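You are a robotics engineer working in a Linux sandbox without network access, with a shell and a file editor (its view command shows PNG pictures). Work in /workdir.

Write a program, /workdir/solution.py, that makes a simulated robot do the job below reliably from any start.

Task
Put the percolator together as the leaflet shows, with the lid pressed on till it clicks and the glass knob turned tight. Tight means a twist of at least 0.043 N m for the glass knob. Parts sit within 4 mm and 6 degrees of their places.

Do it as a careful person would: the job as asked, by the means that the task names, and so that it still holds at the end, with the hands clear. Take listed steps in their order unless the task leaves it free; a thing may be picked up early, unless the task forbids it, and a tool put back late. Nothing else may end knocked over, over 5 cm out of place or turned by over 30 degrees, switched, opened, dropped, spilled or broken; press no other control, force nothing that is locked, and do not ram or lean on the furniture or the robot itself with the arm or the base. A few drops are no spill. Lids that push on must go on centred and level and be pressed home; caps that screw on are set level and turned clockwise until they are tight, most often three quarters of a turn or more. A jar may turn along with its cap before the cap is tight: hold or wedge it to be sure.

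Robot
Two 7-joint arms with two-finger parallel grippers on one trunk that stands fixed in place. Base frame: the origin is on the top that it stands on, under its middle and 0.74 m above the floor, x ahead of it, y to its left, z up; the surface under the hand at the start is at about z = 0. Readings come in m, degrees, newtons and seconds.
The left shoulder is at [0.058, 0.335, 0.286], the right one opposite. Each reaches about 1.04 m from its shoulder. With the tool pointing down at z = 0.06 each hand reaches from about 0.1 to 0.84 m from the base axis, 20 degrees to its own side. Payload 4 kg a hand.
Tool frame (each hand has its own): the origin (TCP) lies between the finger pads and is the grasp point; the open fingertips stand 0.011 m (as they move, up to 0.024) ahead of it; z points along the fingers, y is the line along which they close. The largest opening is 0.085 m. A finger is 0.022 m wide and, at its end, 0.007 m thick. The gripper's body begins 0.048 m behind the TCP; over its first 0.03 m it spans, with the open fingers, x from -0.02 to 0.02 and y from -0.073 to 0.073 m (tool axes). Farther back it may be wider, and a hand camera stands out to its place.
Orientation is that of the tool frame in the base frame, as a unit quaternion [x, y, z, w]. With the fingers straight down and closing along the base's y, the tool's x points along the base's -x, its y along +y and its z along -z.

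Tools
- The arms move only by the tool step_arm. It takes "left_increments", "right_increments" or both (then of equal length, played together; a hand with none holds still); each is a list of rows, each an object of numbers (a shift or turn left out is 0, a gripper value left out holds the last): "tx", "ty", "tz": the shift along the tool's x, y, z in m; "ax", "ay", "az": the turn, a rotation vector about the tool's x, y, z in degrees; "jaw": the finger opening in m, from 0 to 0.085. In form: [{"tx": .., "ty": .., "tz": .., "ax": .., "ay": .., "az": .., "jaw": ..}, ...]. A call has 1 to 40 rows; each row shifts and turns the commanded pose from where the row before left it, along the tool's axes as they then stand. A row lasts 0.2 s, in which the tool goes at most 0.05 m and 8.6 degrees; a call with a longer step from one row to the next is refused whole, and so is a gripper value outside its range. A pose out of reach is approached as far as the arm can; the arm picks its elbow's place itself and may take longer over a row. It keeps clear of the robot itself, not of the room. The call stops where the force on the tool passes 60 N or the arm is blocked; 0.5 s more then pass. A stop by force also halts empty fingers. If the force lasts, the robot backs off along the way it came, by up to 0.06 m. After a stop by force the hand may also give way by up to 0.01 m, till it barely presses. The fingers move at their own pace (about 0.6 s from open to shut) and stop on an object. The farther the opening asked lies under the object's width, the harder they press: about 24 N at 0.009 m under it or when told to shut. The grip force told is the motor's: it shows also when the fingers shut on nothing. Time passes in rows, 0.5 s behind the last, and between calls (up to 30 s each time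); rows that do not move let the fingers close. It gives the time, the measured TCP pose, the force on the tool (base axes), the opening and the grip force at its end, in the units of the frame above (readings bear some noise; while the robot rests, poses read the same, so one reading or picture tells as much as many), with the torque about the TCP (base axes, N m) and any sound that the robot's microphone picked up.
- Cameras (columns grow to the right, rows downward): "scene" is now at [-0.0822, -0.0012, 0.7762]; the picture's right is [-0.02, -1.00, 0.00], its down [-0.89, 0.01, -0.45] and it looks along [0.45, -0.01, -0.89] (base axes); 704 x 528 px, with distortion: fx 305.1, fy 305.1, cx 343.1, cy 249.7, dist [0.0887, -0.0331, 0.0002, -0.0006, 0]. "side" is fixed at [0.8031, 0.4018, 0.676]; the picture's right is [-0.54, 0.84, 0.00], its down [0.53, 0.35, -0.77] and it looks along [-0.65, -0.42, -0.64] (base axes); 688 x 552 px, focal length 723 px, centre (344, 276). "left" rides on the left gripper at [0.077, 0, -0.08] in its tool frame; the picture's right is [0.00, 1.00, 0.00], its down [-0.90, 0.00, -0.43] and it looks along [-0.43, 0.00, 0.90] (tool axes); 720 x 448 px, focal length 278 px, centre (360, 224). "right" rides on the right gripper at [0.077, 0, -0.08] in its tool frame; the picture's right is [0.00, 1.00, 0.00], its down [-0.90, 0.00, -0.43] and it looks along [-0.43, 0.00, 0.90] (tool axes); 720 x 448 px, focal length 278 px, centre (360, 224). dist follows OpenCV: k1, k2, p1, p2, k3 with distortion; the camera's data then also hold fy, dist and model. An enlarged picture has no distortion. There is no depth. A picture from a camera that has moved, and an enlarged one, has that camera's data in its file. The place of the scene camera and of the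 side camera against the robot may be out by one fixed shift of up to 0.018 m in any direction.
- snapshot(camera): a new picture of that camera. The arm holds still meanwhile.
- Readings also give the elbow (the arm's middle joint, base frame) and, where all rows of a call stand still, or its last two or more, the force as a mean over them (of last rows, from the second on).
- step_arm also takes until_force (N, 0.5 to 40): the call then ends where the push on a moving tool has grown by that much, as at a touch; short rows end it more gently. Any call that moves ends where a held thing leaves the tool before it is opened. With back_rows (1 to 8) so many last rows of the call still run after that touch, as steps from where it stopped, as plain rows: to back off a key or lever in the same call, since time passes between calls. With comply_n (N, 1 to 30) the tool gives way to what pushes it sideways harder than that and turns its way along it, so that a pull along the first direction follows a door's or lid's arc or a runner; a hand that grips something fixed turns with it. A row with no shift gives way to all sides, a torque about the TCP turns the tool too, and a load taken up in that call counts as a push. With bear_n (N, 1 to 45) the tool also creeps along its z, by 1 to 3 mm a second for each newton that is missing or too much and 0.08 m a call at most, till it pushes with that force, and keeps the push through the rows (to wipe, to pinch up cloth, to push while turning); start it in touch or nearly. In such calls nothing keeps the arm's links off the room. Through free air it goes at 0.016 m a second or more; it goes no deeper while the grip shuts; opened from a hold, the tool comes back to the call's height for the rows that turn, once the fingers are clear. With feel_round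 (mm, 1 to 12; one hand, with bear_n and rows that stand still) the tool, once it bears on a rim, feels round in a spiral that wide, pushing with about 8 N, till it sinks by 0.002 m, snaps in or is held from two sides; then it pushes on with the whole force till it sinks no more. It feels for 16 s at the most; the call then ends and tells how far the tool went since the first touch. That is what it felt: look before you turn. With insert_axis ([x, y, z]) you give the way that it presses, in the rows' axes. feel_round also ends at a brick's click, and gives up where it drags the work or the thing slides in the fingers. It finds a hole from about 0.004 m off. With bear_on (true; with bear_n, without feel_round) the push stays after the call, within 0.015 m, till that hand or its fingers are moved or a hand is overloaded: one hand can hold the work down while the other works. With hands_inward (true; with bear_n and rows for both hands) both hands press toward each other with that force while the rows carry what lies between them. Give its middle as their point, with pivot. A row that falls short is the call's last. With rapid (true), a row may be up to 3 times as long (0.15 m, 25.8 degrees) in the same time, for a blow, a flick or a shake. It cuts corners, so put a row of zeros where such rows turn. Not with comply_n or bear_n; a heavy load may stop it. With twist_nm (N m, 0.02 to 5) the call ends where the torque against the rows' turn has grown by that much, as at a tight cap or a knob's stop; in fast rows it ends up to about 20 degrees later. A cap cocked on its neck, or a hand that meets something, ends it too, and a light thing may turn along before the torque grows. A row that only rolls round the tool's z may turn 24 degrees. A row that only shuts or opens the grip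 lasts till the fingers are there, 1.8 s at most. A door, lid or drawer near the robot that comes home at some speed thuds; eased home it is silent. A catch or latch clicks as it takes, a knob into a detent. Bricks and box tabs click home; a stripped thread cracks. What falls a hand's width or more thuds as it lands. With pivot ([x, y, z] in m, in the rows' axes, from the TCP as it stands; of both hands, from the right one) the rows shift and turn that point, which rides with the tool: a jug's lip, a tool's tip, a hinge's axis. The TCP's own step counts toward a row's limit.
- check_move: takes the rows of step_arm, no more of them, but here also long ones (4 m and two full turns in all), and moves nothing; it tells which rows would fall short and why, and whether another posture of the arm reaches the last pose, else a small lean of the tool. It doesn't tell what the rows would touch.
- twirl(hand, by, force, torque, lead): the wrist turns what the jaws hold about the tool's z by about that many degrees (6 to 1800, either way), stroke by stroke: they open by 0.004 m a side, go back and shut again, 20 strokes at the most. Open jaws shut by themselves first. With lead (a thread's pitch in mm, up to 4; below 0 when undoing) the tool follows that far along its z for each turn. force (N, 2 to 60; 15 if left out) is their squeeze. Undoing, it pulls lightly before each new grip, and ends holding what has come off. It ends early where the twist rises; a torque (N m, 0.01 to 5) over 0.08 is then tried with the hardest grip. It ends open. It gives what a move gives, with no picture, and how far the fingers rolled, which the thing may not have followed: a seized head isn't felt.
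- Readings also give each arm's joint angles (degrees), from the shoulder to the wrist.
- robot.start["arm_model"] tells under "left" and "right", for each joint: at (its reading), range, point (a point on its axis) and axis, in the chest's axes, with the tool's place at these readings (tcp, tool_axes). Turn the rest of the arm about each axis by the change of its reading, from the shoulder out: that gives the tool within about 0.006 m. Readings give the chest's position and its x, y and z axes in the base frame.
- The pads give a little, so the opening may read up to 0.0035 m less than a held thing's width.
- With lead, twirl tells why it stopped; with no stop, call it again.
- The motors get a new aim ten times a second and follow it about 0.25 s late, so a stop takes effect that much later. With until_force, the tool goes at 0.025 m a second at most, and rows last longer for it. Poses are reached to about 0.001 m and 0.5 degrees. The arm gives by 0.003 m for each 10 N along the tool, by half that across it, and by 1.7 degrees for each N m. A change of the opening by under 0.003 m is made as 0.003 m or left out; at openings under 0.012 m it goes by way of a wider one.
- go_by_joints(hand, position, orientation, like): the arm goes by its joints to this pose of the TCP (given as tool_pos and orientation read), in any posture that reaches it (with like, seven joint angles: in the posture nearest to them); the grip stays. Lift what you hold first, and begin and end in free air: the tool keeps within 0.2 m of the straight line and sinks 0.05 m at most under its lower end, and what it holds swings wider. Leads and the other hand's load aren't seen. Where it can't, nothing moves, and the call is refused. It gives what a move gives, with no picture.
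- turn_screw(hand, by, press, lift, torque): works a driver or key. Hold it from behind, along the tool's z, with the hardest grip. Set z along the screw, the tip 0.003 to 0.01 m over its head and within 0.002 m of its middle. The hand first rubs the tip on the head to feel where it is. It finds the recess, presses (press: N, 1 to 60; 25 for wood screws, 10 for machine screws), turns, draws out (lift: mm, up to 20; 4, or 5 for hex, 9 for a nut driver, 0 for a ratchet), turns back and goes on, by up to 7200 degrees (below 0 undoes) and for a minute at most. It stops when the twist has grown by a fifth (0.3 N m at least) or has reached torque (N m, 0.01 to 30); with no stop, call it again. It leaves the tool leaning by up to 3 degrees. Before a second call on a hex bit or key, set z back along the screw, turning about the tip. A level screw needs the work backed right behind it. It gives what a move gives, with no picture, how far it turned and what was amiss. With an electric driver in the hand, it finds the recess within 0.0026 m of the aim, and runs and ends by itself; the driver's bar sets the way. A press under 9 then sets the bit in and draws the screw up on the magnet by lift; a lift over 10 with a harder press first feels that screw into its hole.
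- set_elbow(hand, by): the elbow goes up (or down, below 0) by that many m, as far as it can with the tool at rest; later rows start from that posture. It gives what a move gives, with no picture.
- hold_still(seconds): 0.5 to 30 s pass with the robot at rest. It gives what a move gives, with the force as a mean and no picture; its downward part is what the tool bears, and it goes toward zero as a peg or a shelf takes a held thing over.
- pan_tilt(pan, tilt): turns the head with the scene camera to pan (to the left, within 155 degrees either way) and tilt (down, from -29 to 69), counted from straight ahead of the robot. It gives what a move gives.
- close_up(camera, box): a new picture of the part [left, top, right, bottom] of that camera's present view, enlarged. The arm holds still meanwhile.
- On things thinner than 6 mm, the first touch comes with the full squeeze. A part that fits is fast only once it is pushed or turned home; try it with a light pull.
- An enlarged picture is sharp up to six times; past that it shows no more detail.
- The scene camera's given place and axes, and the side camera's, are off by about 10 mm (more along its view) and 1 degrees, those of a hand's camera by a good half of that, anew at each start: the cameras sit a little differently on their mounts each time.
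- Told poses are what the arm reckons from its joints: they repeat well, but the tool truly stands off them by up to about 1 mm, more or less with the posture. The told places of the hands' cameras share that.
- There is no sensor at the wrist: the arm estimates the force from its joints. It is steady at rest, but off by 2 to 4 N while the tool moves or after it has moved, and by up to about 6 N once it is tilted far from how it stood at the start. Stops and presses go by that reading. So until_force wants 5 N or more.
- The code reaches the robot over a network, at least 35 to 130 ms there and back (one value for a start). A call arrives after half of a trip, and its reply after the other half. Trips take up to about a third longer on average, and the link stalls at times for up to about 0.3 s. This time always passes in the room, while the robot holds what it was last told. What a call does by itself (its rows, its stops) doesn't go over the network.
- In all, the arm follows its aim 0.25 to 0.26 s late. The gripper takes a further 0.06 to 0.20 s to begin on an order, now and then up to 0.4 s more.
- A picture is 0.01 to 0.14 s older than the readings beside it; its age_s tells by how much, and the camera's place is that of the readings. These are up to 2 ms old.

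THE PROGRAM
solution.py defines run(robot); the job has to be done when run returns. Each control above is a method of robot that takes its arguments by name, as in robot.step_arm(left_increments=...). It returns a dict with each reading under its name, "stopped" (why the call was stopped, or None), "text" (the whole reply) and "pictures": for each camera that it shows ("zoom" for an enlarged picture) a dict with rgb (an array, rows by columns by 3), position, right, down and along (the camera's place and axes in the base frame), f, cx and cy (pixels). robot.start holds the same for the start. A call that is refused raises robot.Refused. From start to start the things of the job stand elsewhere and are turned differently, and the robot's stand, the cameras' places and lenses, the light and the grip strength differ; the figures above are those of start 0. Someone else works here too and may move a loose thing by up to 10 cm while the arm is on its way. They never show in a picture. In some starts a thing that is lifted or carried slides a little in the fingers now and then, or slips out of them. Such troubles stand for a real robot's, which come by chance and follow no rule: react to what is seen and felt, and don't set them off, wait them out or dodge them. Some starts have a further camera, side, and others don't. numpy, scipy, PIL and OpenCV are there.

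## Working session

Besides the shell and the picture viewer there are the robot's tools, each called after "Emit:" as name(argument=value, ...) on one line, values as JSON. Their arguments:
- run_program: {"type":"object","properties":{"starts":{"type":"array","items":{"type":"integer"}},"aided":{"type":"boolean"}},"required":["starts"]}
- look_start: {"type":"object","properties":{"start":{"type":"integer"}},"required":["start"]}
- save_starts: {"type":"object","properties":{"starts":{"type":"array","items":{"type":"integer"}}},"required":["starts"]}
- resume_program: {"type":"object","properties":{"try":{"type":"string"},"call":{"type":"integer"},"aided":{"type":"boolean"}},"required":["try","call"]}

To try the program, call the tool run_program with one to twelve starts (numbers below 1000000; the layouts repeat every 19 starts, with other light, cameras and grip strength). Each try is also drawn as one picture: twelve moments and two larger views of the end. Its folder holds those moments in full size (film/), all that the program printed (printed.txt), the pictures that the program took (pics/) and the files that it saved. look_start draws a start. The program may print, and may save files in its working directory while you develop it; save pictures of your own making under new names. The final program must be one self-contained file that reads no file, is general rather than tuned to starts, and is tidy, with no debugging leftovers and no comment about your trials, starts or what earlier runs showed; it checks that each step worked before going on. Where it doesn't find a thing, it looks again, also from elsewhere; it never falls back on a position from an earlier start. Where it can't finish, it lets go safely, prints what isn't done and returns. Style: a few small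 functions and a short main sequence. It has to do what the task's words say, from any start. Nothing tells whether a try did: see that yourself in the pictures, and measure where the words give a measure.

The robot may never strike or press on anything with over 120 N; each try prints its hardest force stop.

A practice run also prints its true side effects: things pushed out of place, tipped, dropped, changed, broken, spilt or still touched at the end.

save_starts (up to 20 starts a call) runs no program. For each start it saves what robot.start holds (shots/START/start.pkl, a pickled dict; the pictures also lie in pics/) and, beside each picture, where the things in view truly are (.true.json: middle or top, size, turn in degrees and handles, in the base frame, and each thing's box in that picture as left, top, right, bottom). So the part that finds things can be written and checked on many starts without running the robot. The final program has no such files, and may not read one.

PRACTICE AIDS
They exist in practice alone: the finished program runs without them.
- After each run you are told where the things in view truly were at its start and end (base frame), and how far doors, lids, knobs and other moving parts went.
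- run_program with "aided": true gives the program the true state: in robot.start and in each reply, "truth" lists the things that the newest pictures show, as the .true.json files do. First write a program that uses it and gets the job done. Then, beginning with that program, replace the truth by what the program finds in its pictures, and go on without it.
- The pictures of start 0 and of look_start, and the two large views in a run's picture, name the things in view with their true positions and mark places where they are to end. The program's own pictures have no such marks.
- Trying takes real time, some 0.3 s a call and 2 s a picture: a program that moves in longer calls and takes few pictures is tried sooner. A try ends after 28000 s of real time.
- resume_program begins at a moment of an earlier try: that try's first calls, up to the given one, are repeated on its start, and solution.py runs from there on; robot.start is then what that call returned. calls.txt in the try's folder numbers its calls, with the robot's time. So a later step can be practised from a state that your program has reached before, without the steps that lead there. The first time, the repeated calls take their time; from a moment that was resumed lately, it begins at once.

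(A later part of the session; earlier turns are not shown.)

```bash
cd /workdir && cat src/a_shapes.py src/b_vision.py
```

```text
"""Puts the percolator together: pump stem, spring, basket, filter disc, spreader plate, lid, glass knob.

Every part is a body of revolution. It is found by laying its outline over the edges in the pictures,
and the same shapes tell where the hands have room. Lengths are in m and angles in degrees.
"""
from collections import namedtuple
from contextlib import suppress
from copy import copy
from functools import lru_cache, partial
from itertools import pairwise, product

import cv2
import numpy as np
from numpy.linalg import inv, norm
from scipy.optimize import least_squares
from scipy.spatial import KDTree
from scipy.spatial.transform import Rotation

# ---------------------------------------------------------------- shapes

# Half sections as (radius, height) in mm, counterclockwise.
SECTIONS = {
    'pot': [(0, 0), (56, 0), (52.55, 129), (49.55, 129), (52.5, 4), (0, 4)],
    'stem': [(0, 0), (27.1, 0), (24.1, 7), (4.4, 13.5), (4.4, 41), (7.5, 41), (7.5, 44), (4.4, 44), (4.4, 138),
             (3.5, 142), (2.6, 142), (2.6, 120), (0, 120)],
    'tip': [(2.6, 0), (4.3, 0), (4.4, 8), (3.5, 12), (2.6, 12)],
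    'spring': [(5.1, 0), (6.6, 0), (6.7, 3.5), (6.75, 7.1), (6.75, 10.6), (6.7, 14.2), (6.6, 17.7), (5.1, 17.7)],
    'basket': [(5.3, 0), (41, 0), (41.3, 47.4), (42.5, 50), (39.9, 50), (38.5, 4), (6.7, 4), (6.7, 49), (5.5, 49)],
    'filter': [(7.8, 0), (36.1, 0), (36.1, 2), (10.7, 2), (10.7, 16), (7.8, 16)],
    'spreader': [(5.5, 0), (43.1, 0), (43.1, 2), (8.6, 2), (8.6, 14), (5.9, 14)],
    'lid': [(11.3, 15), (45.8, 7), (45.8, 0), (48, 0), (49.4, 7), (53.7, 7), (53.7, 9), (14.9, 18), (14.9, 28),
            (11.3, 28)],
    'knob': [(7, 0), (10.2, 0), (10.4, 8), (16.4, 8), (16.4, 24.2), (12, 31.2), (0, 31.2), (0, 28), (7, 24.2)],
}
# Chains of lines in mm, each with its radius: the pot's spout and handle, and the leaflet's sheet, which faces its -x.
WIRES = {
    'fittings': [(0, [(-51, 16, 129), (-74, 0, 129), (-51, -16, 129)]),
                 (7, [(56, 0, 110), (86, 0, 110), (96, 0, 103), (99, 0, 88), (99, 0, 66), (88, 0, 34)])],
    'leaflet': [(0, [(-96, -210, 3), (-96, 210, 3), (57, 210, 265), (57, -210, 265), (-96, -210, 3)])],
}
# The tilts at which a part can lie on the table.
RESTS = {'stem': [0, 99], 'spring': [0, 90], 'basket': [0, 88, 180], 'filter': [0, 152, 180], 'spreader': [0, 161, 180],
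         'lid': [0, 154, 180], 'knob': [0, 90, 122, 180]}
UP = np.array([0., 0., 1.])
STAR = np.vstack([np.eye(3), -np.eye(3)])


def unit(v):
    return v / (norm(v, axis=-1, keepdims=True) + 1e-12)


def pose(place=(0, 0, 0), yaw=0., pitch=0., roll=0.):
    matrix = np.eye(4)
    for axis, turn in ((2, yaw), (1, pitch), (0, roll)):
        if turn:
            matrix = matrix @ nudge(np.radians(turn) * np.eye(6)[3 + axis])
    matrix[:3, 3] = place
    return matrix


def nudge(change):
    """The pose for a shift (m) and a rotation vector (radians)."""
    matrix = np.eye(4)
    matrix[:3, :3], matrix[:3, 3] = cv2.Rodrigues(np.array(change[3:], float))[0], change[:3]
    return matrix


def carry(matrix, points):
    return np.asarray(points) @ matrix[:3, :3].T + matrix[:3, 3]


def heading(v):
    return np.degrees(np.arctan2(v[1], v[0]))


def wrap(degrees):
    return (degrees + 180) % 360 - 180


def angle(a, b):
    return np.degrees(np.arccos(np.clip(unit(a) @ unit(b), -1, 1)))


def along(corners, gap):
    """Points on a chain of straight lines, and the lines' directions there."""
    rows = [np.r_[a + t * (b - a), unit(b - a)] for a, b in pairwise(corners)
            for n in [int(norm(b - a) / gap) + 1] for t in (np.arange(n) + .5) / n]
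    return np.hsplit(np.array(rows), 2)


def ring(radius, height, count):
    a = np.linspace(0, 2 * np.pi, count, endpoint=False)
    return np.c_[radius * np.cos(a), radius * np.sin(a), height + 0 * a], np.c_[-np.sin(a), np.cos(a), 0 * a]


@lru_cache
def distance_table(name):
    """Signed distance to the section at 4 cells a mm, by height (from -50 mm) and radius."""
    solid = np.zeros((1000, 800), np.uint8)
    for side in (1, -1):
        corners = (np.array(SECTIONS[name]) * [side, 1] + [100, 50]) * 4
        cv2.fillPoly(solid, [np.round(corners * 16).astype(np.int32)], 1, shift=4)
    table = cv2.distanceTransform(1 - solid, cv2.DIST_L2, 5) - cv2.distanceTransform(solid, cv2.DIST_L2, 5)
    return (table[:, 400:] + 1) / 4000


@lru_cache
def shape(name):
    """A thing's section and wires, in m."""
    return (np.reshape(SECTIONS.get(name, []), (-1, 2)) / 1000,
            [(radius / 1000, np.array(corners) / 1000) for radius, corners in WIRES.get(name, [])])


@lru_cache
def skin(name):
    """Points all over a thing's surface."""
    section, wires = shape(name)
    if name == 'leaflet':
        side = along(np.vstack([wires[0][1][1:3], (0.096, 0, 0.003)]) * [1, 0, 1], 0.012)[0]
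        return np.vstack([side + [0, y, 0] for y in np.linspace(-0.21, 0.21, 36)])
    if wires:
        return np.vstack([along(corners, 0.004)[0] + radius * way for radius, corners in wires for way in STAR])
    steps = along(np.vstack([section, section[0]]), 0.008)[0]
    return np.vstack([ring(r, h, int(r / 0.001) + 6)[0] for r, h in np.vstack([section, steps])])


class Thing:
    """A named shape at a pose. Its z is its axis, from the middle of its foot upward."""

    def __init__(self, name, at=np.eye(4), match=0.):
        self.name, self.at, self.match = name, at, match
        self.section, self.wires = shape(name)
        extent = [*self.section] + [(norm(corner[:2]), corner[2]) for _, corners in self.wires for corner in corners]
        self.radius, self.height = np.max(extent, 0)
        self.size = np.hypot(self.radius, self.height / 2)
        self.foot, self.axis = at[:3, 3], at[:3, 2]
        self.middle, self.top = self.foot + self.axis * self.height / 2, self.foot + self.axis * self.height
        self.tilt = angle(self.axis, UP)
        self.lies = 30 < self.tilt < 150

    def moved(self, by):
        return Thing(self.name, by @ self.at, self.match)

    def points(self):
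        return carry(self.at, skin(self.name))

    def pieces(self):
        """Convex sets of points that together make up the thing."""
        rings = [ring(r, h, 24)[0] for r, h in self.section]
        pieces = [np.vstack(pair) for pair in pairwise(rings)]
        pieces += [np.vstack(corners + 1.3 * radius * STAR[:, None]) for radius, corners in self.wires]
        return [carry(self.at, piece) for piece in pieces]

    def distance(self, points):
        local = carry(inv(self.at), points)
        row, column = (local[..., 2] + 0.05) * 4000, np.hypot(local[..., 0], local[..., 1]) * 4000
        i, j = np.clip(row, 0, 999), np.minimum(column, 399)
        beyond = np.hypot(row - i, column - j) / 4000
        return distance_table(self.name)[(i + .5).astype(int), (j + .5).astype(int)] + beyond

    def outline(self, eye, gap):
        """Points and directions, in the thing's own frame, of its edges as seen from the eye."""
        eye, glass, lines = carry(inv(self.at), eye), self.name == 'knob', []
        for radius, corners in self.wires:
            points, ways = along(corners, gap / 2)
            lines += [(points + side * unit(np.cross(ways, eye - points)), ways) for side in {radius, -radius}]
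        for (r0, h0), (r, h), (r1, h1) in zip(np.roll(self.section, 1, 0), self.section, np.roll(self.section, -1, 0)):
            if r > 0 and (glass or (r - r0) * (h1 - h) > (h - h0) * (r1 - r)):
                points, ways = ring(r, h, int(2 * np.pi * (r + 0.2 * self.size) / gap))
                out, up = points[:, :2] @ eye[:2] / r - r, eye[2] - h
                facing = (out * (h - h0) > up * (r - r0)) | (out * (h1 - h) > up * (r1 - r))
                lines.append((points[facing], ways[facing]))
            if abs(h1 - h) > 0.003 and r + r1 > 0 and (glass or h1 > h):
                cosine = (r + (r1 - r) / (h1 - h) * (eye[2] - h)) / norm(eye[:2])
                for side in (1, -1) if abs(cosine) < 1 else ():
                    turn = pose(yaw=heading(eye) + side * np.degrees(np.arccos(cosine)))
                    lines.append(along(carry(turn, [(r, 0, h), (r1, 0, h1)]), gap))
        points, ways = map(np.vstack, zip(*lines))
        shown = ~hidden(points, eye, [Thing(self.name)], 2 * self.size)
        return points[shown], ways[shown]


def lying(name, middle, yaw, tilt):
    """A thing with its middle here, tilted toward the yaw."""
    return Thing(name, pose(middle, yaw, tilt) @ pose(-Thing(name).middle))


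def hidden(points, eye, solids, depth=0.16):
    """Which of the points the solids hide from the eye."""
    opaque = [solid for solid in solids if len(solid.section) and solid.name != 'knob']
    if not opaque:
        return np.zeros(len(points), bool)
    rays = points[:, None] + unit(eye - points)[:, None] * np.arange(0.0008, depth, 0.001)[:, None]
    return np.any([solid.distance(rays).min(1) < 0 for solid in opaque], 0)


def fingertip(opening):
    """How far the fingertips stand ahead of the tool's origin."""
    return 0.024 - 9 * (opening / 2 - 0.005) ** 2


class Hand:
    """The gripper, its camera and the wrist as boxes, mirrored in the tool's y."""

    def __init__(self, at, opening):
        self.at = at
        g, t = 500 * opening, 1000 * fingertip(opening)
        self.boxes = np.array([
            [(-11, g, t - 38), (11, g + 7, t)], [(-8, g, t - 40), (8, g + 14, t - 7)],
            [(-19, g, t - 54), (19, g + 19, t - 40)], [(-19, 6, -48), (19, g + 33, t - 52)],
            [(-20, -9, -80), (20, 73, -48)], [(-40, -9, -150), (40, 62, -78)], [(-48, -9, -330), (48, 48, -150)],
            [(-56, -9, -125), (-30, 17, -85)], [(30, -9, -120), (98, 20, -84)], [(30, -9, -205), (85, 46, -150)],
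        ]) / 1000

    def distance(self, points):
        local = carry(inv(self.at), points)[..., None, :]
        local[..., 1] = abs(local[..., 1])
        return np.maximum(self.boxes[:, 0] - local, local - self.boxes[:, 1]).max(-1).min(-1)

    def pieces(self):
        corners = np.array([list(product(*box.T)) for box in self.boxes])
        return carry(self.at, np.vstack([corners, corners * [1, -1, 1]]))

    def lowest(self):
        """The height of the lowest corner behind the fingers."""
        return self.pieces().reshape(2, -1, 8, 3)[:, 2:, :, 2].min()


# ---------------------------------------------------------------- seeing

FAINT = 1.5e-4  # squared contrast at which an edge counts half
STRONG = 2e-3  # the same for edges as strong as those of bright wire
ROUGH = 1e-4  # how far a thing's radius may differ from its shape's


class View:
    """A picture and the place of its camera, put right by the mount's known error."""

    def __init__(self, picture, mount=np.eye(4)):
        self.told = pose(picture['position'])
        self.told[:3, :3] = Rotation.from_matrix(np.c_[picture['right'], picture['down'], picture['along']]).as_matrix()
        self.to_camera = inv(self.told @ mount)
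        self.eye = (self.told @ mount)[:3, 3]
        self.f, self.centre = float(picture['f']), np.array([picture['cx'], picture['cy']]) - 0.5
        self.image = np.sqrt(picture['rgb'].astype(np.float32) / 255 + 0.02)
        self.open, self.fields, self.gain = np.zeros(self.image.shape[:2], np.uint8), {}, 1
        self.open[4:-4, 4:-4] = 1

    def cover(self, solids):
        """A copy of the view that takes no notice of where these solids show."""
        view = copy(self)
        view.open = self.open.copy()
        for piece in (piece for solid in solids for piece in solid.pieces()):
            if carry(self.to_camera, piece)[:, 2].min() > 0.01:
                hull = cv2.convexHull(self.project(piece).astype(np.int32))
                cv2.fillConvexPoly(view.open, hull, 0)
                cv2.polylines(view.open, [hull], True, 0, 5)
        return view

    def suited(self, name):
        """A copy of the view in which the faint edges of the glass knob count as much as those of other things."""
        view = copy(self)
        view.gain = 3 if name == 'knob' else 1
        return view

    def project(self, points):
        local = carry(self.to_camera, points)
        return local[..., :2] / np.maximum(local[..., 2:], 0.01) * self.f + self.centre

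    def pixel(self, point):
        """The size of a pixel at that point."""
        return max(carry(self.to_camera, point)[2], 0.01) / self.f

    def shows(self, points):
        column, row = np.clip(self.project(points), 0, np.array(self.open.shape[::-1]) - 1).astype(int).T
        return self.open[row, column] > 0

    def normals(self, points, ways):
        return unit(self.project(points + 1e-4 * ways) - self.project(points))[:, ::-1] * [1, -1]

    def field(self, blur):
        """Squared contrast, with the edge's direction as a doubled angle, and the same squashed to 0..1."""
        key = blur, gain = round(max(blur, 1) * 2) / 2, self.gain
        if key not in self.fields:
            if len(self.fields) > 1:
                del self.fields[next(iter(self.fields))]
            smooth = cv2.GaussianBlur(self.image, (0, 0), blur)
            smooth += 1.5 * (smooth - smooth.mean(2, keepdims=True))
            x, y = (cv2.Sobel(smooth, -1, *way, scale=gain * blur / 8) for way in ((1, 0), (0, 1)))
            field = np.dstack([(x * x - y * y).sum(2), (2 * x * y).sum(2)])
            self.fields[key] = field, field / (norm(field, axis=2, keepdims=True) + FAINT)
        return self.fields[key]

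    def edges(self, points, ways, reach):
        """For each point the edge next to it: its pixel, its normal, its strength (0..1) and its doubt in pixels."""
        size = self.pixel(points.mean(0))
        span, normals = max(reach / size, 1.5), self.normals(points, ways)
        steps = np.linspace(-span, span, 41)
        pixels = self.project(points)[:, None] + normals[:, None] * steps[:, None]
        field = self.field(max(span / 8, 0.00015 / size))[0]
        across = (cv2.remap(field, pixels.astype(np.float32), None, cv2.INTER_CUBIC) * doubled(normals)[:, None]).sum(2)
        peak = (across[:, 1:-1] > across[:, :-2]) & (across[:, 1:-1] >= across[:, 2:])
        contrast = np.sqrt(np.maximum(across[:, 1:-1], 0)) * peak
        best = (contrast / (contrast + 0.03) * np.exp(-1.5 * (steps[1:-1] / span) ** 2)).argmax(1)
        rows = np.arange(len(points))
        squared = contrast[rows, best] ** 2
        return pixels[rows, best + 1], normals, squared / (squared + FAINT), np.full(len(points), span / 3)

    def sample(self, image, weights, points, shifts):
        """For each shift, the weighted sum of the image's values at the points."""
        points, sums = np.float32(carry(self.to_camera, points)), []
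        for moves in np.array_split(np.float32(shifts @ self.to_camera[:3, :3].T), len(shifts) // 5000 + 1):
            x, y, z = (points[:, k] + moves[:, k, None] for k in range(3))
            column, row = (self.f * u / np.maximum(z, 0.01) + c for u, c in zip((x, y), self.centre.tolist()))
            sums.append(cv2.remap(image, column, row, cv2.INTER_LINEAR).reshape(len(moves), -1) @ np.float32(weights))
        return np.concatenate(sums)

    def agreement(self, points, ways, grain, shifts=np.zeros((1, 3))):
        """For each shift, how well the picture's edges run along these lines: about 0 by chance, 1 at best."""
        field = self.field(grain / self.pixel(points.mean(0)))[1] * self.open[..., None]
        return self.sample(field, doubled(self.normals(points, ways)).ravel() / len(points), points, shifts)

    def marks(self, thing, solids=()):
        """The part of a thing's outline that is in plain view, and its share of what the solids leave free."""
        points, ways = thing.outline(self.eye, thing.size / 22)
        placed = carry(thing.at, points)
        due = ~hidden(placed, self.eye, solids)
        shown = due & self.shows(placed)
        return points[shown], ways[shown], shown.sum() / max(due.sum(), 1)

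    def enclosure(self, coil, shifts):
        """For each shift, the agreement of a coil's rings, the outermost above all, less the edges just outside it."""
        points, ways = coil.outline(self.eye, coil.size / 10)
        points, rings, ways = carry(coil.at, points), abs(ways[:, 2]) < 0.5, ways @ coil.at[:3, :3].T
        pixels, size = np.float32(self.project(points)), self.pixel(coil.middle)
        hull = cv2.convexHull(pixels)
        rim = np.array([cv2.pointPolygonTest(hull, pixel, True) for pixel in pixels.tolist()]) < 1e-4 / size
        out = unit(np.cross(ways, self.eye - points))
        out *= np.sign(((points - coil.middle) * out).sum(1, keepdims=True))
        outside = np.vstack([(points + gap * out)[rim] for gap in (0.0006, 0.0012)])
        contrast = norm(self.field(0.00015 / size)[0], axis=2) * self.open
        score = self.sample(contrast / (contrast + STRONG), np.full(len(outside), -0.7 / len(outside)), outside, shifts)
        for weight, some in ((0.7, rim), (0.35, ~rim)):
            if (some := some & rings & self.shows(points)).any():
                score += weight * self.agreement(points[some], ways[some], 0.00015, shifts)
        return score

    def evidence(self, thing, solids):
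        """The agreement of those of a thing's edges that the solids alone would not show."""
        others = [carry(solid.at, solid.outline(self.eye, 0.001)[0]) for solid in solids]
        others = np.vstack([points[~hidden(points, self.eye, solids)] for points in others])
        points, ways, _ = self.marks(thing, solids)
        points, ways = carry(thing.at, points), ways @ thing.at[:3, :3].T
        own = KDTree(self.project(others)).query(self.project(points))[0] * self.pixel(thing.middle) > 0.0013
        return self.agreement(points[own], ways[own], 0.0003)[0] if own.any() else 0


def doubled(normals):
    return np.c_[normals[:, 0] ** 2 - normals[:, 1] ** 2, 2 * normals[:, 0] * normals[:, 1]]


def fit(thing, views, slack, reach, span=0., solids=(), frame=np.eye(4)):
    """The thing, drawn onto the edges within reach of its outline, with how well it then matches them.

    The slack (three shifts in mm, three turns in degrees) is given in the frame's axes and holds the change back.
    A second edge close by can trap the outline, so the fit also starts from the best shifts within the span.
    """
    seen = [(view.suited(thing.name), *view.marks(thing, solids)) for view in views]
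    seen = [sight for sight in seen if len(sight[1]) > 15]
    if not seen:
        return Thing(thing.name, thing.at)
    frame = np.c_[frame[:, :3], [*thing.middle, 1]]
    slack = np.r_[np.divide(slack[:3], 1000), np.radians(slack[3:]), ROUGH / thing.radius]
    local, most_shown = inv(frame) @ thing.at, max(share for *_, share in seen)
    if thing.name == 'spring' and views[-1].pixel(thing.middle) < 0.00025 and not solids:
        return fit_coil(thing, views, slack, max(span, 0.003), frame)

    def outlines(change):
        at, swell = frame @ nudge((change * slack)[:6]) @ local, change[6] * slack[6]
        return at, [(view, carry(at, points + swell * (points - UP * thing.height / 2)), ways @ at[:3, :3].T)
                    for view, points, ways, _ in seen]

    def across(change, normals):
        return (np.vstack([view.project(points) for view, points, _ in outlines(change)[1]]) * normals).sum(1)

    def drawn(change):
        for near in np.geomspace(max(reach, 0.0006), 0.0006, 4):
            found = [view.edges(points, ways, near) for view, points, ways in outlines(change)[1]]
            pixels, normals, strength, doubt = map(np.concatenate, zip(*found))
            lie = across(change, normals)
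            slope = np.array([across(change + step, normals) - lie for step in 1e-3 * np.eye(7)]) * 1e3 / doubt
            miss = (lie - (pixels * normals).sum(1)) / doubt
            for _ in range(6):
                weighted = slope * strength / (1 + miss ** 2) / 4
                step = np.linalg.solve(weighted @ slope.T + np.eye(7), weighted @ miss + change)
                change, miss = change - step, miss - step @ slope
        at, lines = outlines(change)
        return Thing(thing.name, at, scores(thing, lines, 0.0003, np.zeros((1, 3)))[0] * min(1, 2 * most_shown))

    starts = np.zeros((1, 3))
    if span:
        steps = [np.linspace(-far, far, 2 * min(int(far / 0.0005), 10) + 1) for far in np.minimum(span, 3 * slack[:3])]
        shifts = np.stack(np.meshgrid(*steps), -1).reshape(-1, 3)
        met = scores(thing, outlines(np.zeros(7))[1], max(span / 15, 0.0003), shifts @ frame[:3, :3].T, 150)
        starts = np.vstack([starts, peaks(shifts, met - 8 * norm(shifts, axis=1), 0.0015, 2)[0]])
    fits = [drawn(np.r_[start / slack[:3].clip(1e-9), np.zeros(4)]) for start in starts]
    return max(fits, key=lambda other: other.match - 5 * norm(other.middle - thing.middle))


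def fit_coil(thing, views, slack, span, frame):
    """From close by, the spring is full of edges that would draw an outline astray. So all poses near it are tried."""
    ray, steps = unit(thing.middle - views[-1].eye), np.arange(-span, span, 0.00025)
    across = unit(np.cross(ray, thing.axis))
    shifts = np.stack(np.meshgrid(steps, steps, np.arange(-0.008, 0.0085, 0.001)), -1).reshape(-1, 3)
    shifts = shifts @ [across, np.cross(ray, across), ray]
    strange = ((shifts @ frame[:3, :3] / slack[:3]) ** 2).sum(1)
    shifts, strange, fits = shifts[strange < 12], strange[strange < 12], []
    for turn in np.arange(-15, 16, 5) if slack[3:6].any() else [0]:
        turned = thing.moved(frame @ nudge(np.radians(turn) * np.eye(6)[3 + slack[3:6].argmax()]) @ inv(frame))
        met = np.mean([view.enclosure(turned, shifts) for view in views], 0) - 0.015 * strange - 0.004 * abs(turn)
        fits.append(Thing(thing.name, pose(shifts[met.argmax()]) @ turned.at, met.max()))
    return max(fits, key=lambda other: other.match)


def scores(thing, lines, grain, shifts, most=5000):
    """The agreement over several views, at about so many points in each at most.

    The rings of a lying stem would fit any straight edge, so its flanks have to show as well.
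    """
    means, split = [], thing.name == 'stem' and thing.lies
    for flanks in (False, True):
        kind = [(view, points[some], ways[some]) for view, points, ways in lines
                for some in [((abs(ways @ thing.axis) > 0.5) & split) == flanks] if some.any()]
        if kind:
            met = [view.agreement(points[::n], ways[::n], grain, shifts)
                   for view, points, ways in kind for n in [len(points) // most + 1]]
            means.append(np.average(met, 0, [len(points) for _, points, _ in kind]))
    return means[0] if len(means) == 1 else np.sqrt(np.clip(means, 0, 1).prod(0))


def peaks(shifts, met, gap, count):
    """The best shifts that lie this far apart, and their scores."""
    met, chosen = met.copy(), []
    while len(chosen) < count and met.max() > -1:
        chosen.append((shifts[met.argmax()], met.max()))
        met[norm(shifts - chosen[-1][0], axis=1) < gap] = -1
    return list(zip(*chosen))


def scan(view, thing, shifts, grain):
    """The thing at those of the shifts where its outline meets most edges."""
    points, ways = thing.outline(view.eye, thing.size / 8)
    lines = [(view.suited(thing.name), carry(thing.at, points), ways @ thing.at[:3, :3].T)]
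    shifts = shifts[np.argsort(-scores(thing, lines, grain, shifts, 40))[:max(len(shifts) // 30, 50)]]
    return [Thing(thing.name, pose(shift) @ thing.at, score)
            for shift, score in zip(*peaks(shifts, scores(thing, lines, grain, shifts), 2 * grain, 2))]
```

```bash
cd /workdir && cat src/d_arm.py src/e_plan.py
```

```text
# ---------------------------------------------------------------- arms

DOWN = pose(roll=180)
UPPER_ARM, FOREARM, HAND = 0.421, 0.314, 0.31
REACH = 0.71  # from the shoulder to the wrist
CRUISE = 0.22  # height of the tool over the table when it goes about
AT_HOME = [-23, -3, 0, 98, 0, 85, 23]  # the joint angles of a parked arm


class Trouble(Exception):
    """A step did not work."""


class OutOfReach(Trouble):
    """An arm stayed short of where it was sent."""


def tool_pose(place, yaw=0., lean=0., roll=0.):
    """A hand that points down with its camera toward the yaw, and is then leant so that the camera rises."""
    return pose(place, yaw) @ DOWN @ pose(pitch=lean, roll=roll)


def attitude(at):
    """The yaw, lean and roll of a tool pose."""
    return heading(at[:, 0]), 90 - angle(at[:3, 0], UP), heading(-at[2, [2, 1]])


def raised(at, by):
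    return pose(UP * by) @ at


def aloft(at, height=CRUISE):
    return raised(at, max(0, height - at[2, 3]))


def gap_between(a, b):
    """How far two poses lie apart, with a degree counted as 2 mm."""
    return norm(a[:3, 3] - b[:3, 3]) + 0.002 * np.degrees(Rotation.from_matrix(a[:3, :3].T @ b[:3, :3]).magnitude())


def rows_through(poses):
    steps = [inv(a) @ b for a, b in pairwise(poses)]
    rows = [np.r_[step[:3, 3], Rotation.from_matrix(step[:3, :3]).as_rotvec(degrees=True)] for step in steps]
    return [dict(zip(('tx', 'ty', 'tz', 'ax', 'ay', 'az'), row.tolist())) for row in rows]


def room(at, opening, points, held=None):
    """The least distance from the hand, and from what it holds, to any of the points."""
    points = points[norm(points - at[:3, 3] + 0.08 * at[:3, 2], axis=1) < 0.28]
    solids = [Hand(at, opening)] + ([held.moved(at)] if held else [])
    return min(solid.distance(points).min(initial=1) for solid in solids)


def close_up(robot, camera, full, point, radius):
    """An enlarged picture round a point of the camera's full view."""
    size = np.array(full.open.shape[::-1])
    half = np.clip(2 * radius / full.pixel(point) / size[1], 1 / 6, 1) * size / 2
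    middle = np.clip(full.project(point), half, size - half)
    return robot.close_up(camera=camera, box=np.r_[middle - half, middle + half].round().tolist())['pictures']['zoom']


class Arm:
    def __init__(self, robot, name, side):
        self.robot, self.name, self.side = robot, name, side
        self.shoulder = np.array([0.058, 0.335 * side, 0.286])
        self.home = tool_pose((0.33, 0.45 * side, 0.37))
        self.mount, self.clicked = np.eye(4), False
        self.held = None  # the part in the fingers, in the tool's frame
        self.lost = None  # a part that has slipped out of them, where it did so
        self.tried = []  # grasps and goals that have not got the present part in
        self.read(robot.start)
        self.first_at, self.first_view = self.at, View(robot.start['pictures'][name])

    def read(self, reply):
        self.at = pose(reply[self.name + '_tool_pos'])
        self.at[:3, :3] = Rotation.from_quat(reply[self.name + '_orientation']).as_matrix()
        self.opening = reply[self.name + '_gripper_width']
        self.joints = np.array(reply[self.name + '_joint angles'])
        self.clicked |= any(sound in line for line in reply['text'].splitlines() if line.startswith('heard')
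                            for sound in ('snap', 'click'))

    def wrist(self, at):
        return at[:3, 3] - HAND * at[:3, 2] - self.shoulder

    def strain(self, at):
        """Grows from 0 toward the limits of reach, and is infinite beyond them."""
        wrist = self.wrist(at)
        span, twist = norm(wrist), abs(wrap(heading(at[:, 0]) - heading(wrist)))
        from_other_arm = np.hypot(wrist[0], wrist[1] + 2 * self.shoulder[1])
        low = wrist[2] < -0.02  # Then the elbow swings out to the side, where other furniture may stand.
        if (not 0.27 < span < REACH or wrist[0] < 0.03 or twist > 135 or from_other_arm < 0.19
                or low and self.side * wrist[1] > 0.2):
            return np.inf
        at_wrist, at_shoulder = (np.degrees(np.arccos((span ** 2 + near ** 2 - far ** 2) / (2 * span * near)))
                                 for near, far in ((FOREARM, UPPER_ARM), (UPPER_ARM, FOREARM)))
        bend = angle(pose(yaw=heading(wrist), pitch=at_wrist + angle(wrist, UP) - 90)[:3, 0], at[:3, 2])
        swing = low * max(0, 54 + at_shoulder - angle(wrist, self.shoulder * [0, 1, 0]))
        return twist / 40 + 300 * max(0, 0.3 - span, span - 0.67) + max(0, bend - 100) + swing if bend < 112 else np.inf

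    def elbow_room(self, at, points):
        """How near the forearm's axis may come to the tops of tall things, however the elbow swings."""
        wrist, tops = self.wrist(at), points[abs(points[:, 2] - 0.2) < 0.08] - self.shoulder
        ahead = (wrist @ wrist + UPPER_ARM ** 2 - FOREARM ** 2) / (2 * norm(wrist))
        upmost = unit(UP - unit(wrist) * unit(wrist)[2]) * np.sqrt(UPPER_ARM ** 2 - ahead ** 2) + unit(wrist) * ahead
        swings = np.radians(np.linspace(-30, 90 if wrist[2] < 0 else 50, 9))[:, None]
        elbows = Rotation.from_rotvec(-self.side * swings * unit(wrist)).apply(upmost)
        return KDTree(np.vstack(np.linspace(elbows, wrist, 9))).query(tops)[0].min()

    def above(self, at, height=CRUISE):
        """The pose raised to this height, and on the way up leant less if that eases the wrist."""
        (yaw, lean, roll), place = attitude(at), aloft(at, height)[:3, 3]
        less = min(np.linspace(0, lean * min(1, 5 * (place[2] - at[2, 3])), 4),
                   key=lambda less: 0.3 * abs(less) + self.strain(tool_pose(place, yaw, lean - less, roll)))
        return tool_pose(place, yaw, lean - less, roll)

    def way(self, start, goal, stride):
        """The poses from start to goal, turning the way round that the last joint allows."""
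        ends = []
        for at, twist in ((start, -self.side * self.joints[6] * (start is self.at)), (goal, 0)):
            (yaw, lean, roll), ahead = attitude(at), heading(self.wrist(at)) + twist
            ends.append(np.r_[at[:3, 3], ahead + wrap(yaw - ahead), lean, roll])
        change = ends[1] - ends[0]
        count = int(max(norm(change[:3]) / stride, abs(change[3:]).sum() / 7)) + 1
        return [tool_pose(stance[:3], *stance[3:]) for stance in np.linspace(*ends, count + 1)]

    def step(self, rows, **options):
        """Plays the rows, and tells whether the way was free."""
        width = self.opening
        for first in range(0, len(rows), 40):
            reply = self.robot.step_arm(**{self.name + '_increments': rows[first:first + 40]}, **options)
            self.read(reply)
            slipped = 'left the tool' in (reply['stopped'] or '')
            if self.held and (slipped or self.opening < width - 0.004):
                self.lost, self.held, self.tried = self.held.moved(self.at), None, []
                raise Trouble(f'the {self.lost.name} left the fingers')
            if reply['stopped']:
                return slipped
        return True

    def reaches(self, stops):
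        """Whether the robot itself holds that the arm can go through these poses."""
        poses = [self.at]
        for stop in stops:
            way = self.way(poses[-1], stop, 0.04)
            poses += [way[len(way) * k // 4] for k in (1, 2, 3)] + [stop]
        return 'fall short' not in self.robot.check_move(**{self.name + '_increments': rows_through(poses)})['text']

    def move(self, goal, stride=0.04, **options):
        return self.step(rows_through(self.way(self.at, goal, stride)), **options)

    def go(self, goal):
        for _ in range(3):
            if gap_between(self.at, goal) < 0.008:
                return
            if not self.move(goal):
                raise Trouble(f'the {self.name} arm met something')
        if gap_between(self.at, goal) > 0.02:
            raise OutOfReach(f'the {self.name} arm fell short')

    def lower(self, goal):
        """Goes gently to the goal, or till something is touched."""
        if self.move(goal, 0.005, until_force=8) and gap_between(self.at, goal) > 0.012:
            raise OutOfReach(f'the {self.name} arm fell short')

    def travel(self, goal, points):
        """Up, across at the lowest height that is clear of the points, and down."""
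        def legs(height):
            return self.above(self.at, height), self.above(goal, height)

        def clearance(height):
            across = self.way(*legs(height), 0.02)[1:-1]
            return min([0.025] + [room(at, self.opening, points, self.held) for at in across])

        if gap_between(*legs(1)) > 0.02:
            least, *higher = np.arange(np.clip(goal[2, 3], CRUISE, 0.3), 0.45, 0.04)
            heights = [least] + [z for z in higher if all(norm(self.wrist(at)) < REACH for at in legs(z))]
            for at in legs(next((z for z in heights if clearance(z) >= 0.025), 0) or max(heights, key=clearance)):
                self.go(at)
        self.go(goal)

    def park(self, points):
        """Goes home, and there brings the joints back to the middle of their ranges."""
        with suppress(OutOfReach):
            self.travel(self.home, points)
        if abs(self.joints - AT_HOME).max() > 30:
            self.go(aloft(self.at, 0.35))
            place, turn = self.home[:3, 3].tolist(), Rotation.from_matrix(self.home[:3, :3]).as_quat().tolist()
            self.read(self.robot.go_by_joints(hand=self.name, position=place, orientation=turn, like=AT_HOME))

    def jaw(self, opening):
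        self.held = None
        self.step([{'jaw': min(opening, 0.085)}])

    def look(self, point, radius):
        """A view round the point, with the hand itself left out."""
        picture = close_up(self.robot, self.name, self.first_view, carry(self.first_at @ inv(self.at), point), radius)
        return View(picture, self.mount).cover([Hand(self.at, self.opening)])

    def check_grip(self):
        """Measures where the held part sits in the fingers, in which it may have slid."""
        part = self.held.moved(self.at)
        view = self.look(part.middle, 1.3 * part.size + 0.008)
        part = fit(part, [view], (1.6, 0.5, 3, 0.5, 2, 0), 0.0015, 0.009, frame=self.at)
        if part.match > 0.3:
            self.held = part.moved(inv(self.at))


# ---------------------------------------------------------------- planning

# Each part is centred on what it goes onto, its foot ends at the seat, and it may come to rest that much short of it.
Part = namedtuple('Part', 'onto seat short')
PARTS = {
    'stem': Part('pot', 0.004, 0.012),
    'spring': Part('stem', 0.048, 0.01),
    'basket': Part('stem', 0.066, 0.006),
    'filter': Part('basket', 0.070, 0.006),
    'spreader': Part('stem', 0.116, 0.006),
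    'lid': Part('pot', 0.122, 0.005),
    'knob': Part('lid', 0.144, 0.004),
}
# A part is gripped on a band of this width, at this height over its foot and this far behind the fingertips.
# It goes into the pot by its first band. The others (those with a roll are end to end) serve when it has fallen over.
Band = namedtuple('Band', 'width height depth roll', defaults=[0])
BANDS = {
    'stem': [Band(0.0088, 0.127, 0.012), Band(0.0088, 0.065, 0.012), Band(0.0088, 0.028, 0.012)],
    'spring': [Band(0.0138, 0.011, 0.004), Band(0.0177, 0.009, 0.005, 90)],
    'basket': [Band(0.0134, 0.037, 0.012), Band(0.083, 0.018, 0.012), Band(0.05, 0.025, -0.022, 90)],
    'filter': [Band(0.0214, 0.010, 0.006), Band(0.0722, 0.001, 0.008)],
    'spreader': [Band(0.0172, 0.009, 0.005)],
    'lid': [Band(0.0298, 0.023, 0.003)],
    'knob': [Band(0.0328, 0.017, 0.005), Band(0.0312, 0.0156, 0.008, 90)],
}
TIPPED = {'basket': [40], 'filter': [70]}  # tilts from which a part drops onto its foot by itself
LEANS = (-41, 71)  # the leans of the hand that are considered
BOARD = 0.008  # the thickness of the boards on which the parts are laid out
ONWARD, ASIDE = ('into pot', 'righted'), ('aside',)  # the aims with which a part may be taken
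Plan = namedtuple('Plan', 'arm part band slant grasp aim goal')


def gape(band):
    return min(band.width + 0.016, 0.085)


def post(x, y, radius, low, high):
    return np.vstack([ring(radius, z, 24)[0] + [x, y, 0] for z in np.arange(low, high, 0.02)])


def cheapest(options, extra):
    """Of the (cost, option) pairs, the one that costs least with its extra cost added."""
    least = np.inf, None
    for cost, option in sorted(options, key=lambda pair: pair[0]):
        if cost < least[0] and (cost := cost + extra(option)) < least[0]:
            least = cost, option
    return least


def grasp_on(part, band, slant):
    """The tool pose that grips the part at this slant to its axis, with the fingertips off the part and the table."""
    depth = abs(np.cos(np.radians(slant))) * band.depth + abs(np.sin(np.radians(slant))) * 0.008
    at = part.at @ tool_pose(UP * band.height, 0, slant, band.roll) @ pose(UP * (depth - fingertip(band.width)))
    corners = list(product((-0.011, 0.011), (-band.width / 2 - 0.004, band.width / 2 + 0.004), [fingertip(band.width)]))
    floor = part.points()[:, 2].min()
    for lift in np.arange(0, 0.012, 0.001):
        tips = carry(raised(at, lift), corners)
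        if min(part.distance(tips).min(), tips[:, 2].min() - floor) > 0.0015:
            break
    return raised(at, lift)


def grasps(part, band):
    """All grasps that close about level, each as its slant, the part turned to face it, and the tool pose."""
    part = lying(part.name, part.middle, heading(part.axis), part.tilt)
    for turn, slant in product(range(0, 360, 15), range(-180, 180, 180 if band.roll else 10)):
        _, lean, roll = attitude(part.at @ tool_pose(UP, turn, slant, band.roll))
        if LEANS[0] < lean < LEANS[1] and abs(roll) < 12:
            turned = Thing(part.name, part.at @ pose(yaw=turn))
            yield slant, turned, grasp_on(turned, band, slant)


def aligned(at, held, foot):
    """The tool pose next to the given one in which the held part stands upright on this point."""
    part = held.moved(at)
    return pose(foot) @ nudge([0, 0, 0, *np.cross(part.axis, UP)]) @ pose(-part.foot) @ at


def viewpoint(at, held, foot):
    """A pose in which the camera sees past the held part, straight down onto the point."""
    back = unit(at[:3, 0] * [1, 1, 0]) * max(held.radius + 0.018, 0.05)
    return aligned(at, held, foot - back + UP * 0.025)


def hover(arm, grasp):
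    """A pose from which to look down on a grasp, leant as little as the reach allows."""
    yaw, back = heading(grasp[:, 0]), pose(-UP * max(0.1, CRUISE - grasp[2, 3]))
    poses = [aloft(tool_pose(grasp[:3, 3], yaw, lean) @ back) for lean in (0, 10, -10, 20, -20, 30, -30)]
    return next((at for at in poses if arm.strain(at) < np.inf), poses[0])


def effort(arm, at):
    """How little a pose suits the arm, the more so if it has been tried in vain."""
    tried = sum(2 + 15 * (gap_between(at, other) < 0.09) for other in arm.tried)
    return arm.strain(at) + 40 * max(0, -arm.side * at[1, 3]) + tried


def crowding(arm, at, band, points, part, others=()):
    """The cost of coming straight down to the part past the points, and of the other poses that go with that."""
    column = [raised(at, z) for z in (0, 0.012, 0.025, 0.06, 0.1, 0.15)]
    strain = max(arm.strain(other) for other in (column[3], *others))
    if (strain == np.inf or Hand(at, gape(band)).lowest() < BOARD + 0.001
            or any(room(other, gape(band), part.points()) < 0 for other in column[:4])):
        return np.inf
    least = min(arm.elbow_room(at, points) - 0.04, *(room(other, gape(band), points) for other in (*column, *others)))
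    return strain / 2 + 1200 * max(0, 0.02 - least) if least > 0.003 else np.inf


class Planner:
    """Finds how to take one part and where to let go of it, past the things that are on the table."""

    def __init__(self, name, arms, stack, places, obstacles):
        self.arms, self.stack, self.goals, self.leads_on = arms, stack, {}, {}
        self.points = {arm: obstacles(arm, name) for arm in arms}
        self.round_pot = {arm: obstacles(arm, name, 'pot') for arm in arms}
        taken = KDTree(self.points[arms[0]][:, :2])
        self.places = [(cost + 8 / (taken.query(place[:2])[0] + 0.04), place) for cost, place in places]

    def in_pot(self, arm, held, band):
        """The cost and the tool pose for letting go of the part in the pot, as deep as the hand has room."""
        inner = np.vstack([[thing.top] if thing.name == 'stem' else thing.points() for thing in self.stack])
        seat = self.stack[0].foot + UP * PARTS[held.name].seat
        entry = self.stack[0].foot + UP * max(thing.top[2] for thing in self.stack)
        for drop in np.arange(0, 0.046, 0.002):
            goals = [pose(seat + UP * drop, yaw) @ inv(held.at) for yaw in range(0, 360, 30)]
            if room(goals[0], gape(band), inner) > 0.005:
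                return cheapest([(300 * drop + effort(arm, at), at) for at in goals], lambda at: crowding(
                    arm, at, band, self.round_pot[arm], held.moved(at), [viewpoint(at, held, entry)]))
        return np.inf, None

    def on_table(self, arm, held, band, tilts):
        """The cost and the tool pose for setting the part down within these tilts, where it can well be taken again."""
        goals = []
        for (tilt, height), side in product(rests(held.name, TIPPED), (1, -1)):
            rest = lying(held.name, UP * height, 0, side * tilt).at @ pose(yaw=band.roll) @ inv(held.at)
            _, lean, roll = attitude(rest)
            if tilts[0] < tilt < tilts[1] and LEANS[0] < lean < LEANS[1] and abs(roll) < 3:
                goals += [(tilt + cost + effort(arm, at), at) for cost, place in self.places
                          for yaw in range(0, 360, 30) for at in [pose(place, yaw) @ rest]]

        def extra(at):
            part = held.moved(at)
            cost, key = crowding(arm, at, band, self.points[arm], part), tuple(np.round(part.at[:3, 2:] * 50).flat)
            if cost < np.inf and part.tilt > 80 and key not in self.leads_on:
                self.leads_on[key] = any(self.cost(plan) < np.inf for _, plan in self.options(part, ONWARD))
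            return cost + 60 * (not self.leads_on.get(key, True))

        return cheapest(goals, extra)

    def goal(self, plan):
        arm, part, band, slant, grasp, aim, _ = plan
        if (key := (arm, band, slant, aim, round(part.tilt / 10))) not in self.goals:
            held = part.moved(inv(grasp))
            tilts = (-1, part.tilt - 20) if aim == 'righted' else (part.tilt - 20, part.tilt + 20)
            place = self.in_pot if aim == 'into pot' else partial(self.on_table, tilts=tilts)
            self.goals[key] = place(arm, held, band)
        return self.goals[key]

    def options(self, part, aims):
        for arm, band in product(self.arms, BANDS[part.name][:None if part.tilt > 30 else 1]):
            for (slant, turned, grasp), aim in product(grasps(part, band), aims):
                if aim != 'into pot' or band == BANDS[part.name][0] and abs(slant) <= 40:
                    cost = effort(arm, grasp) + (abs(slant) if aim == 'into pot' else 100)
                    yield cost, Plan(arm, turned, band, slant, grasp, aim, None)

    def cost(self, plan):
        arm, grasp = plan.arm, plan.grasp
        cost = crowding(arm, grasp, plan.band, self.points[arm], plan.part, [hover(arm, grasp)])
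        return cost + self.goal(plan)[0] if cost < np.inf else cost

    def easiest(self, part, aims):
        """The easiest plan with one of these aims, if there is any."""
        plan = cheapest(self.options(part, aims), self.cost)[1]
        return plan and plan._replace(goal=self.goal(plan)[1])
```

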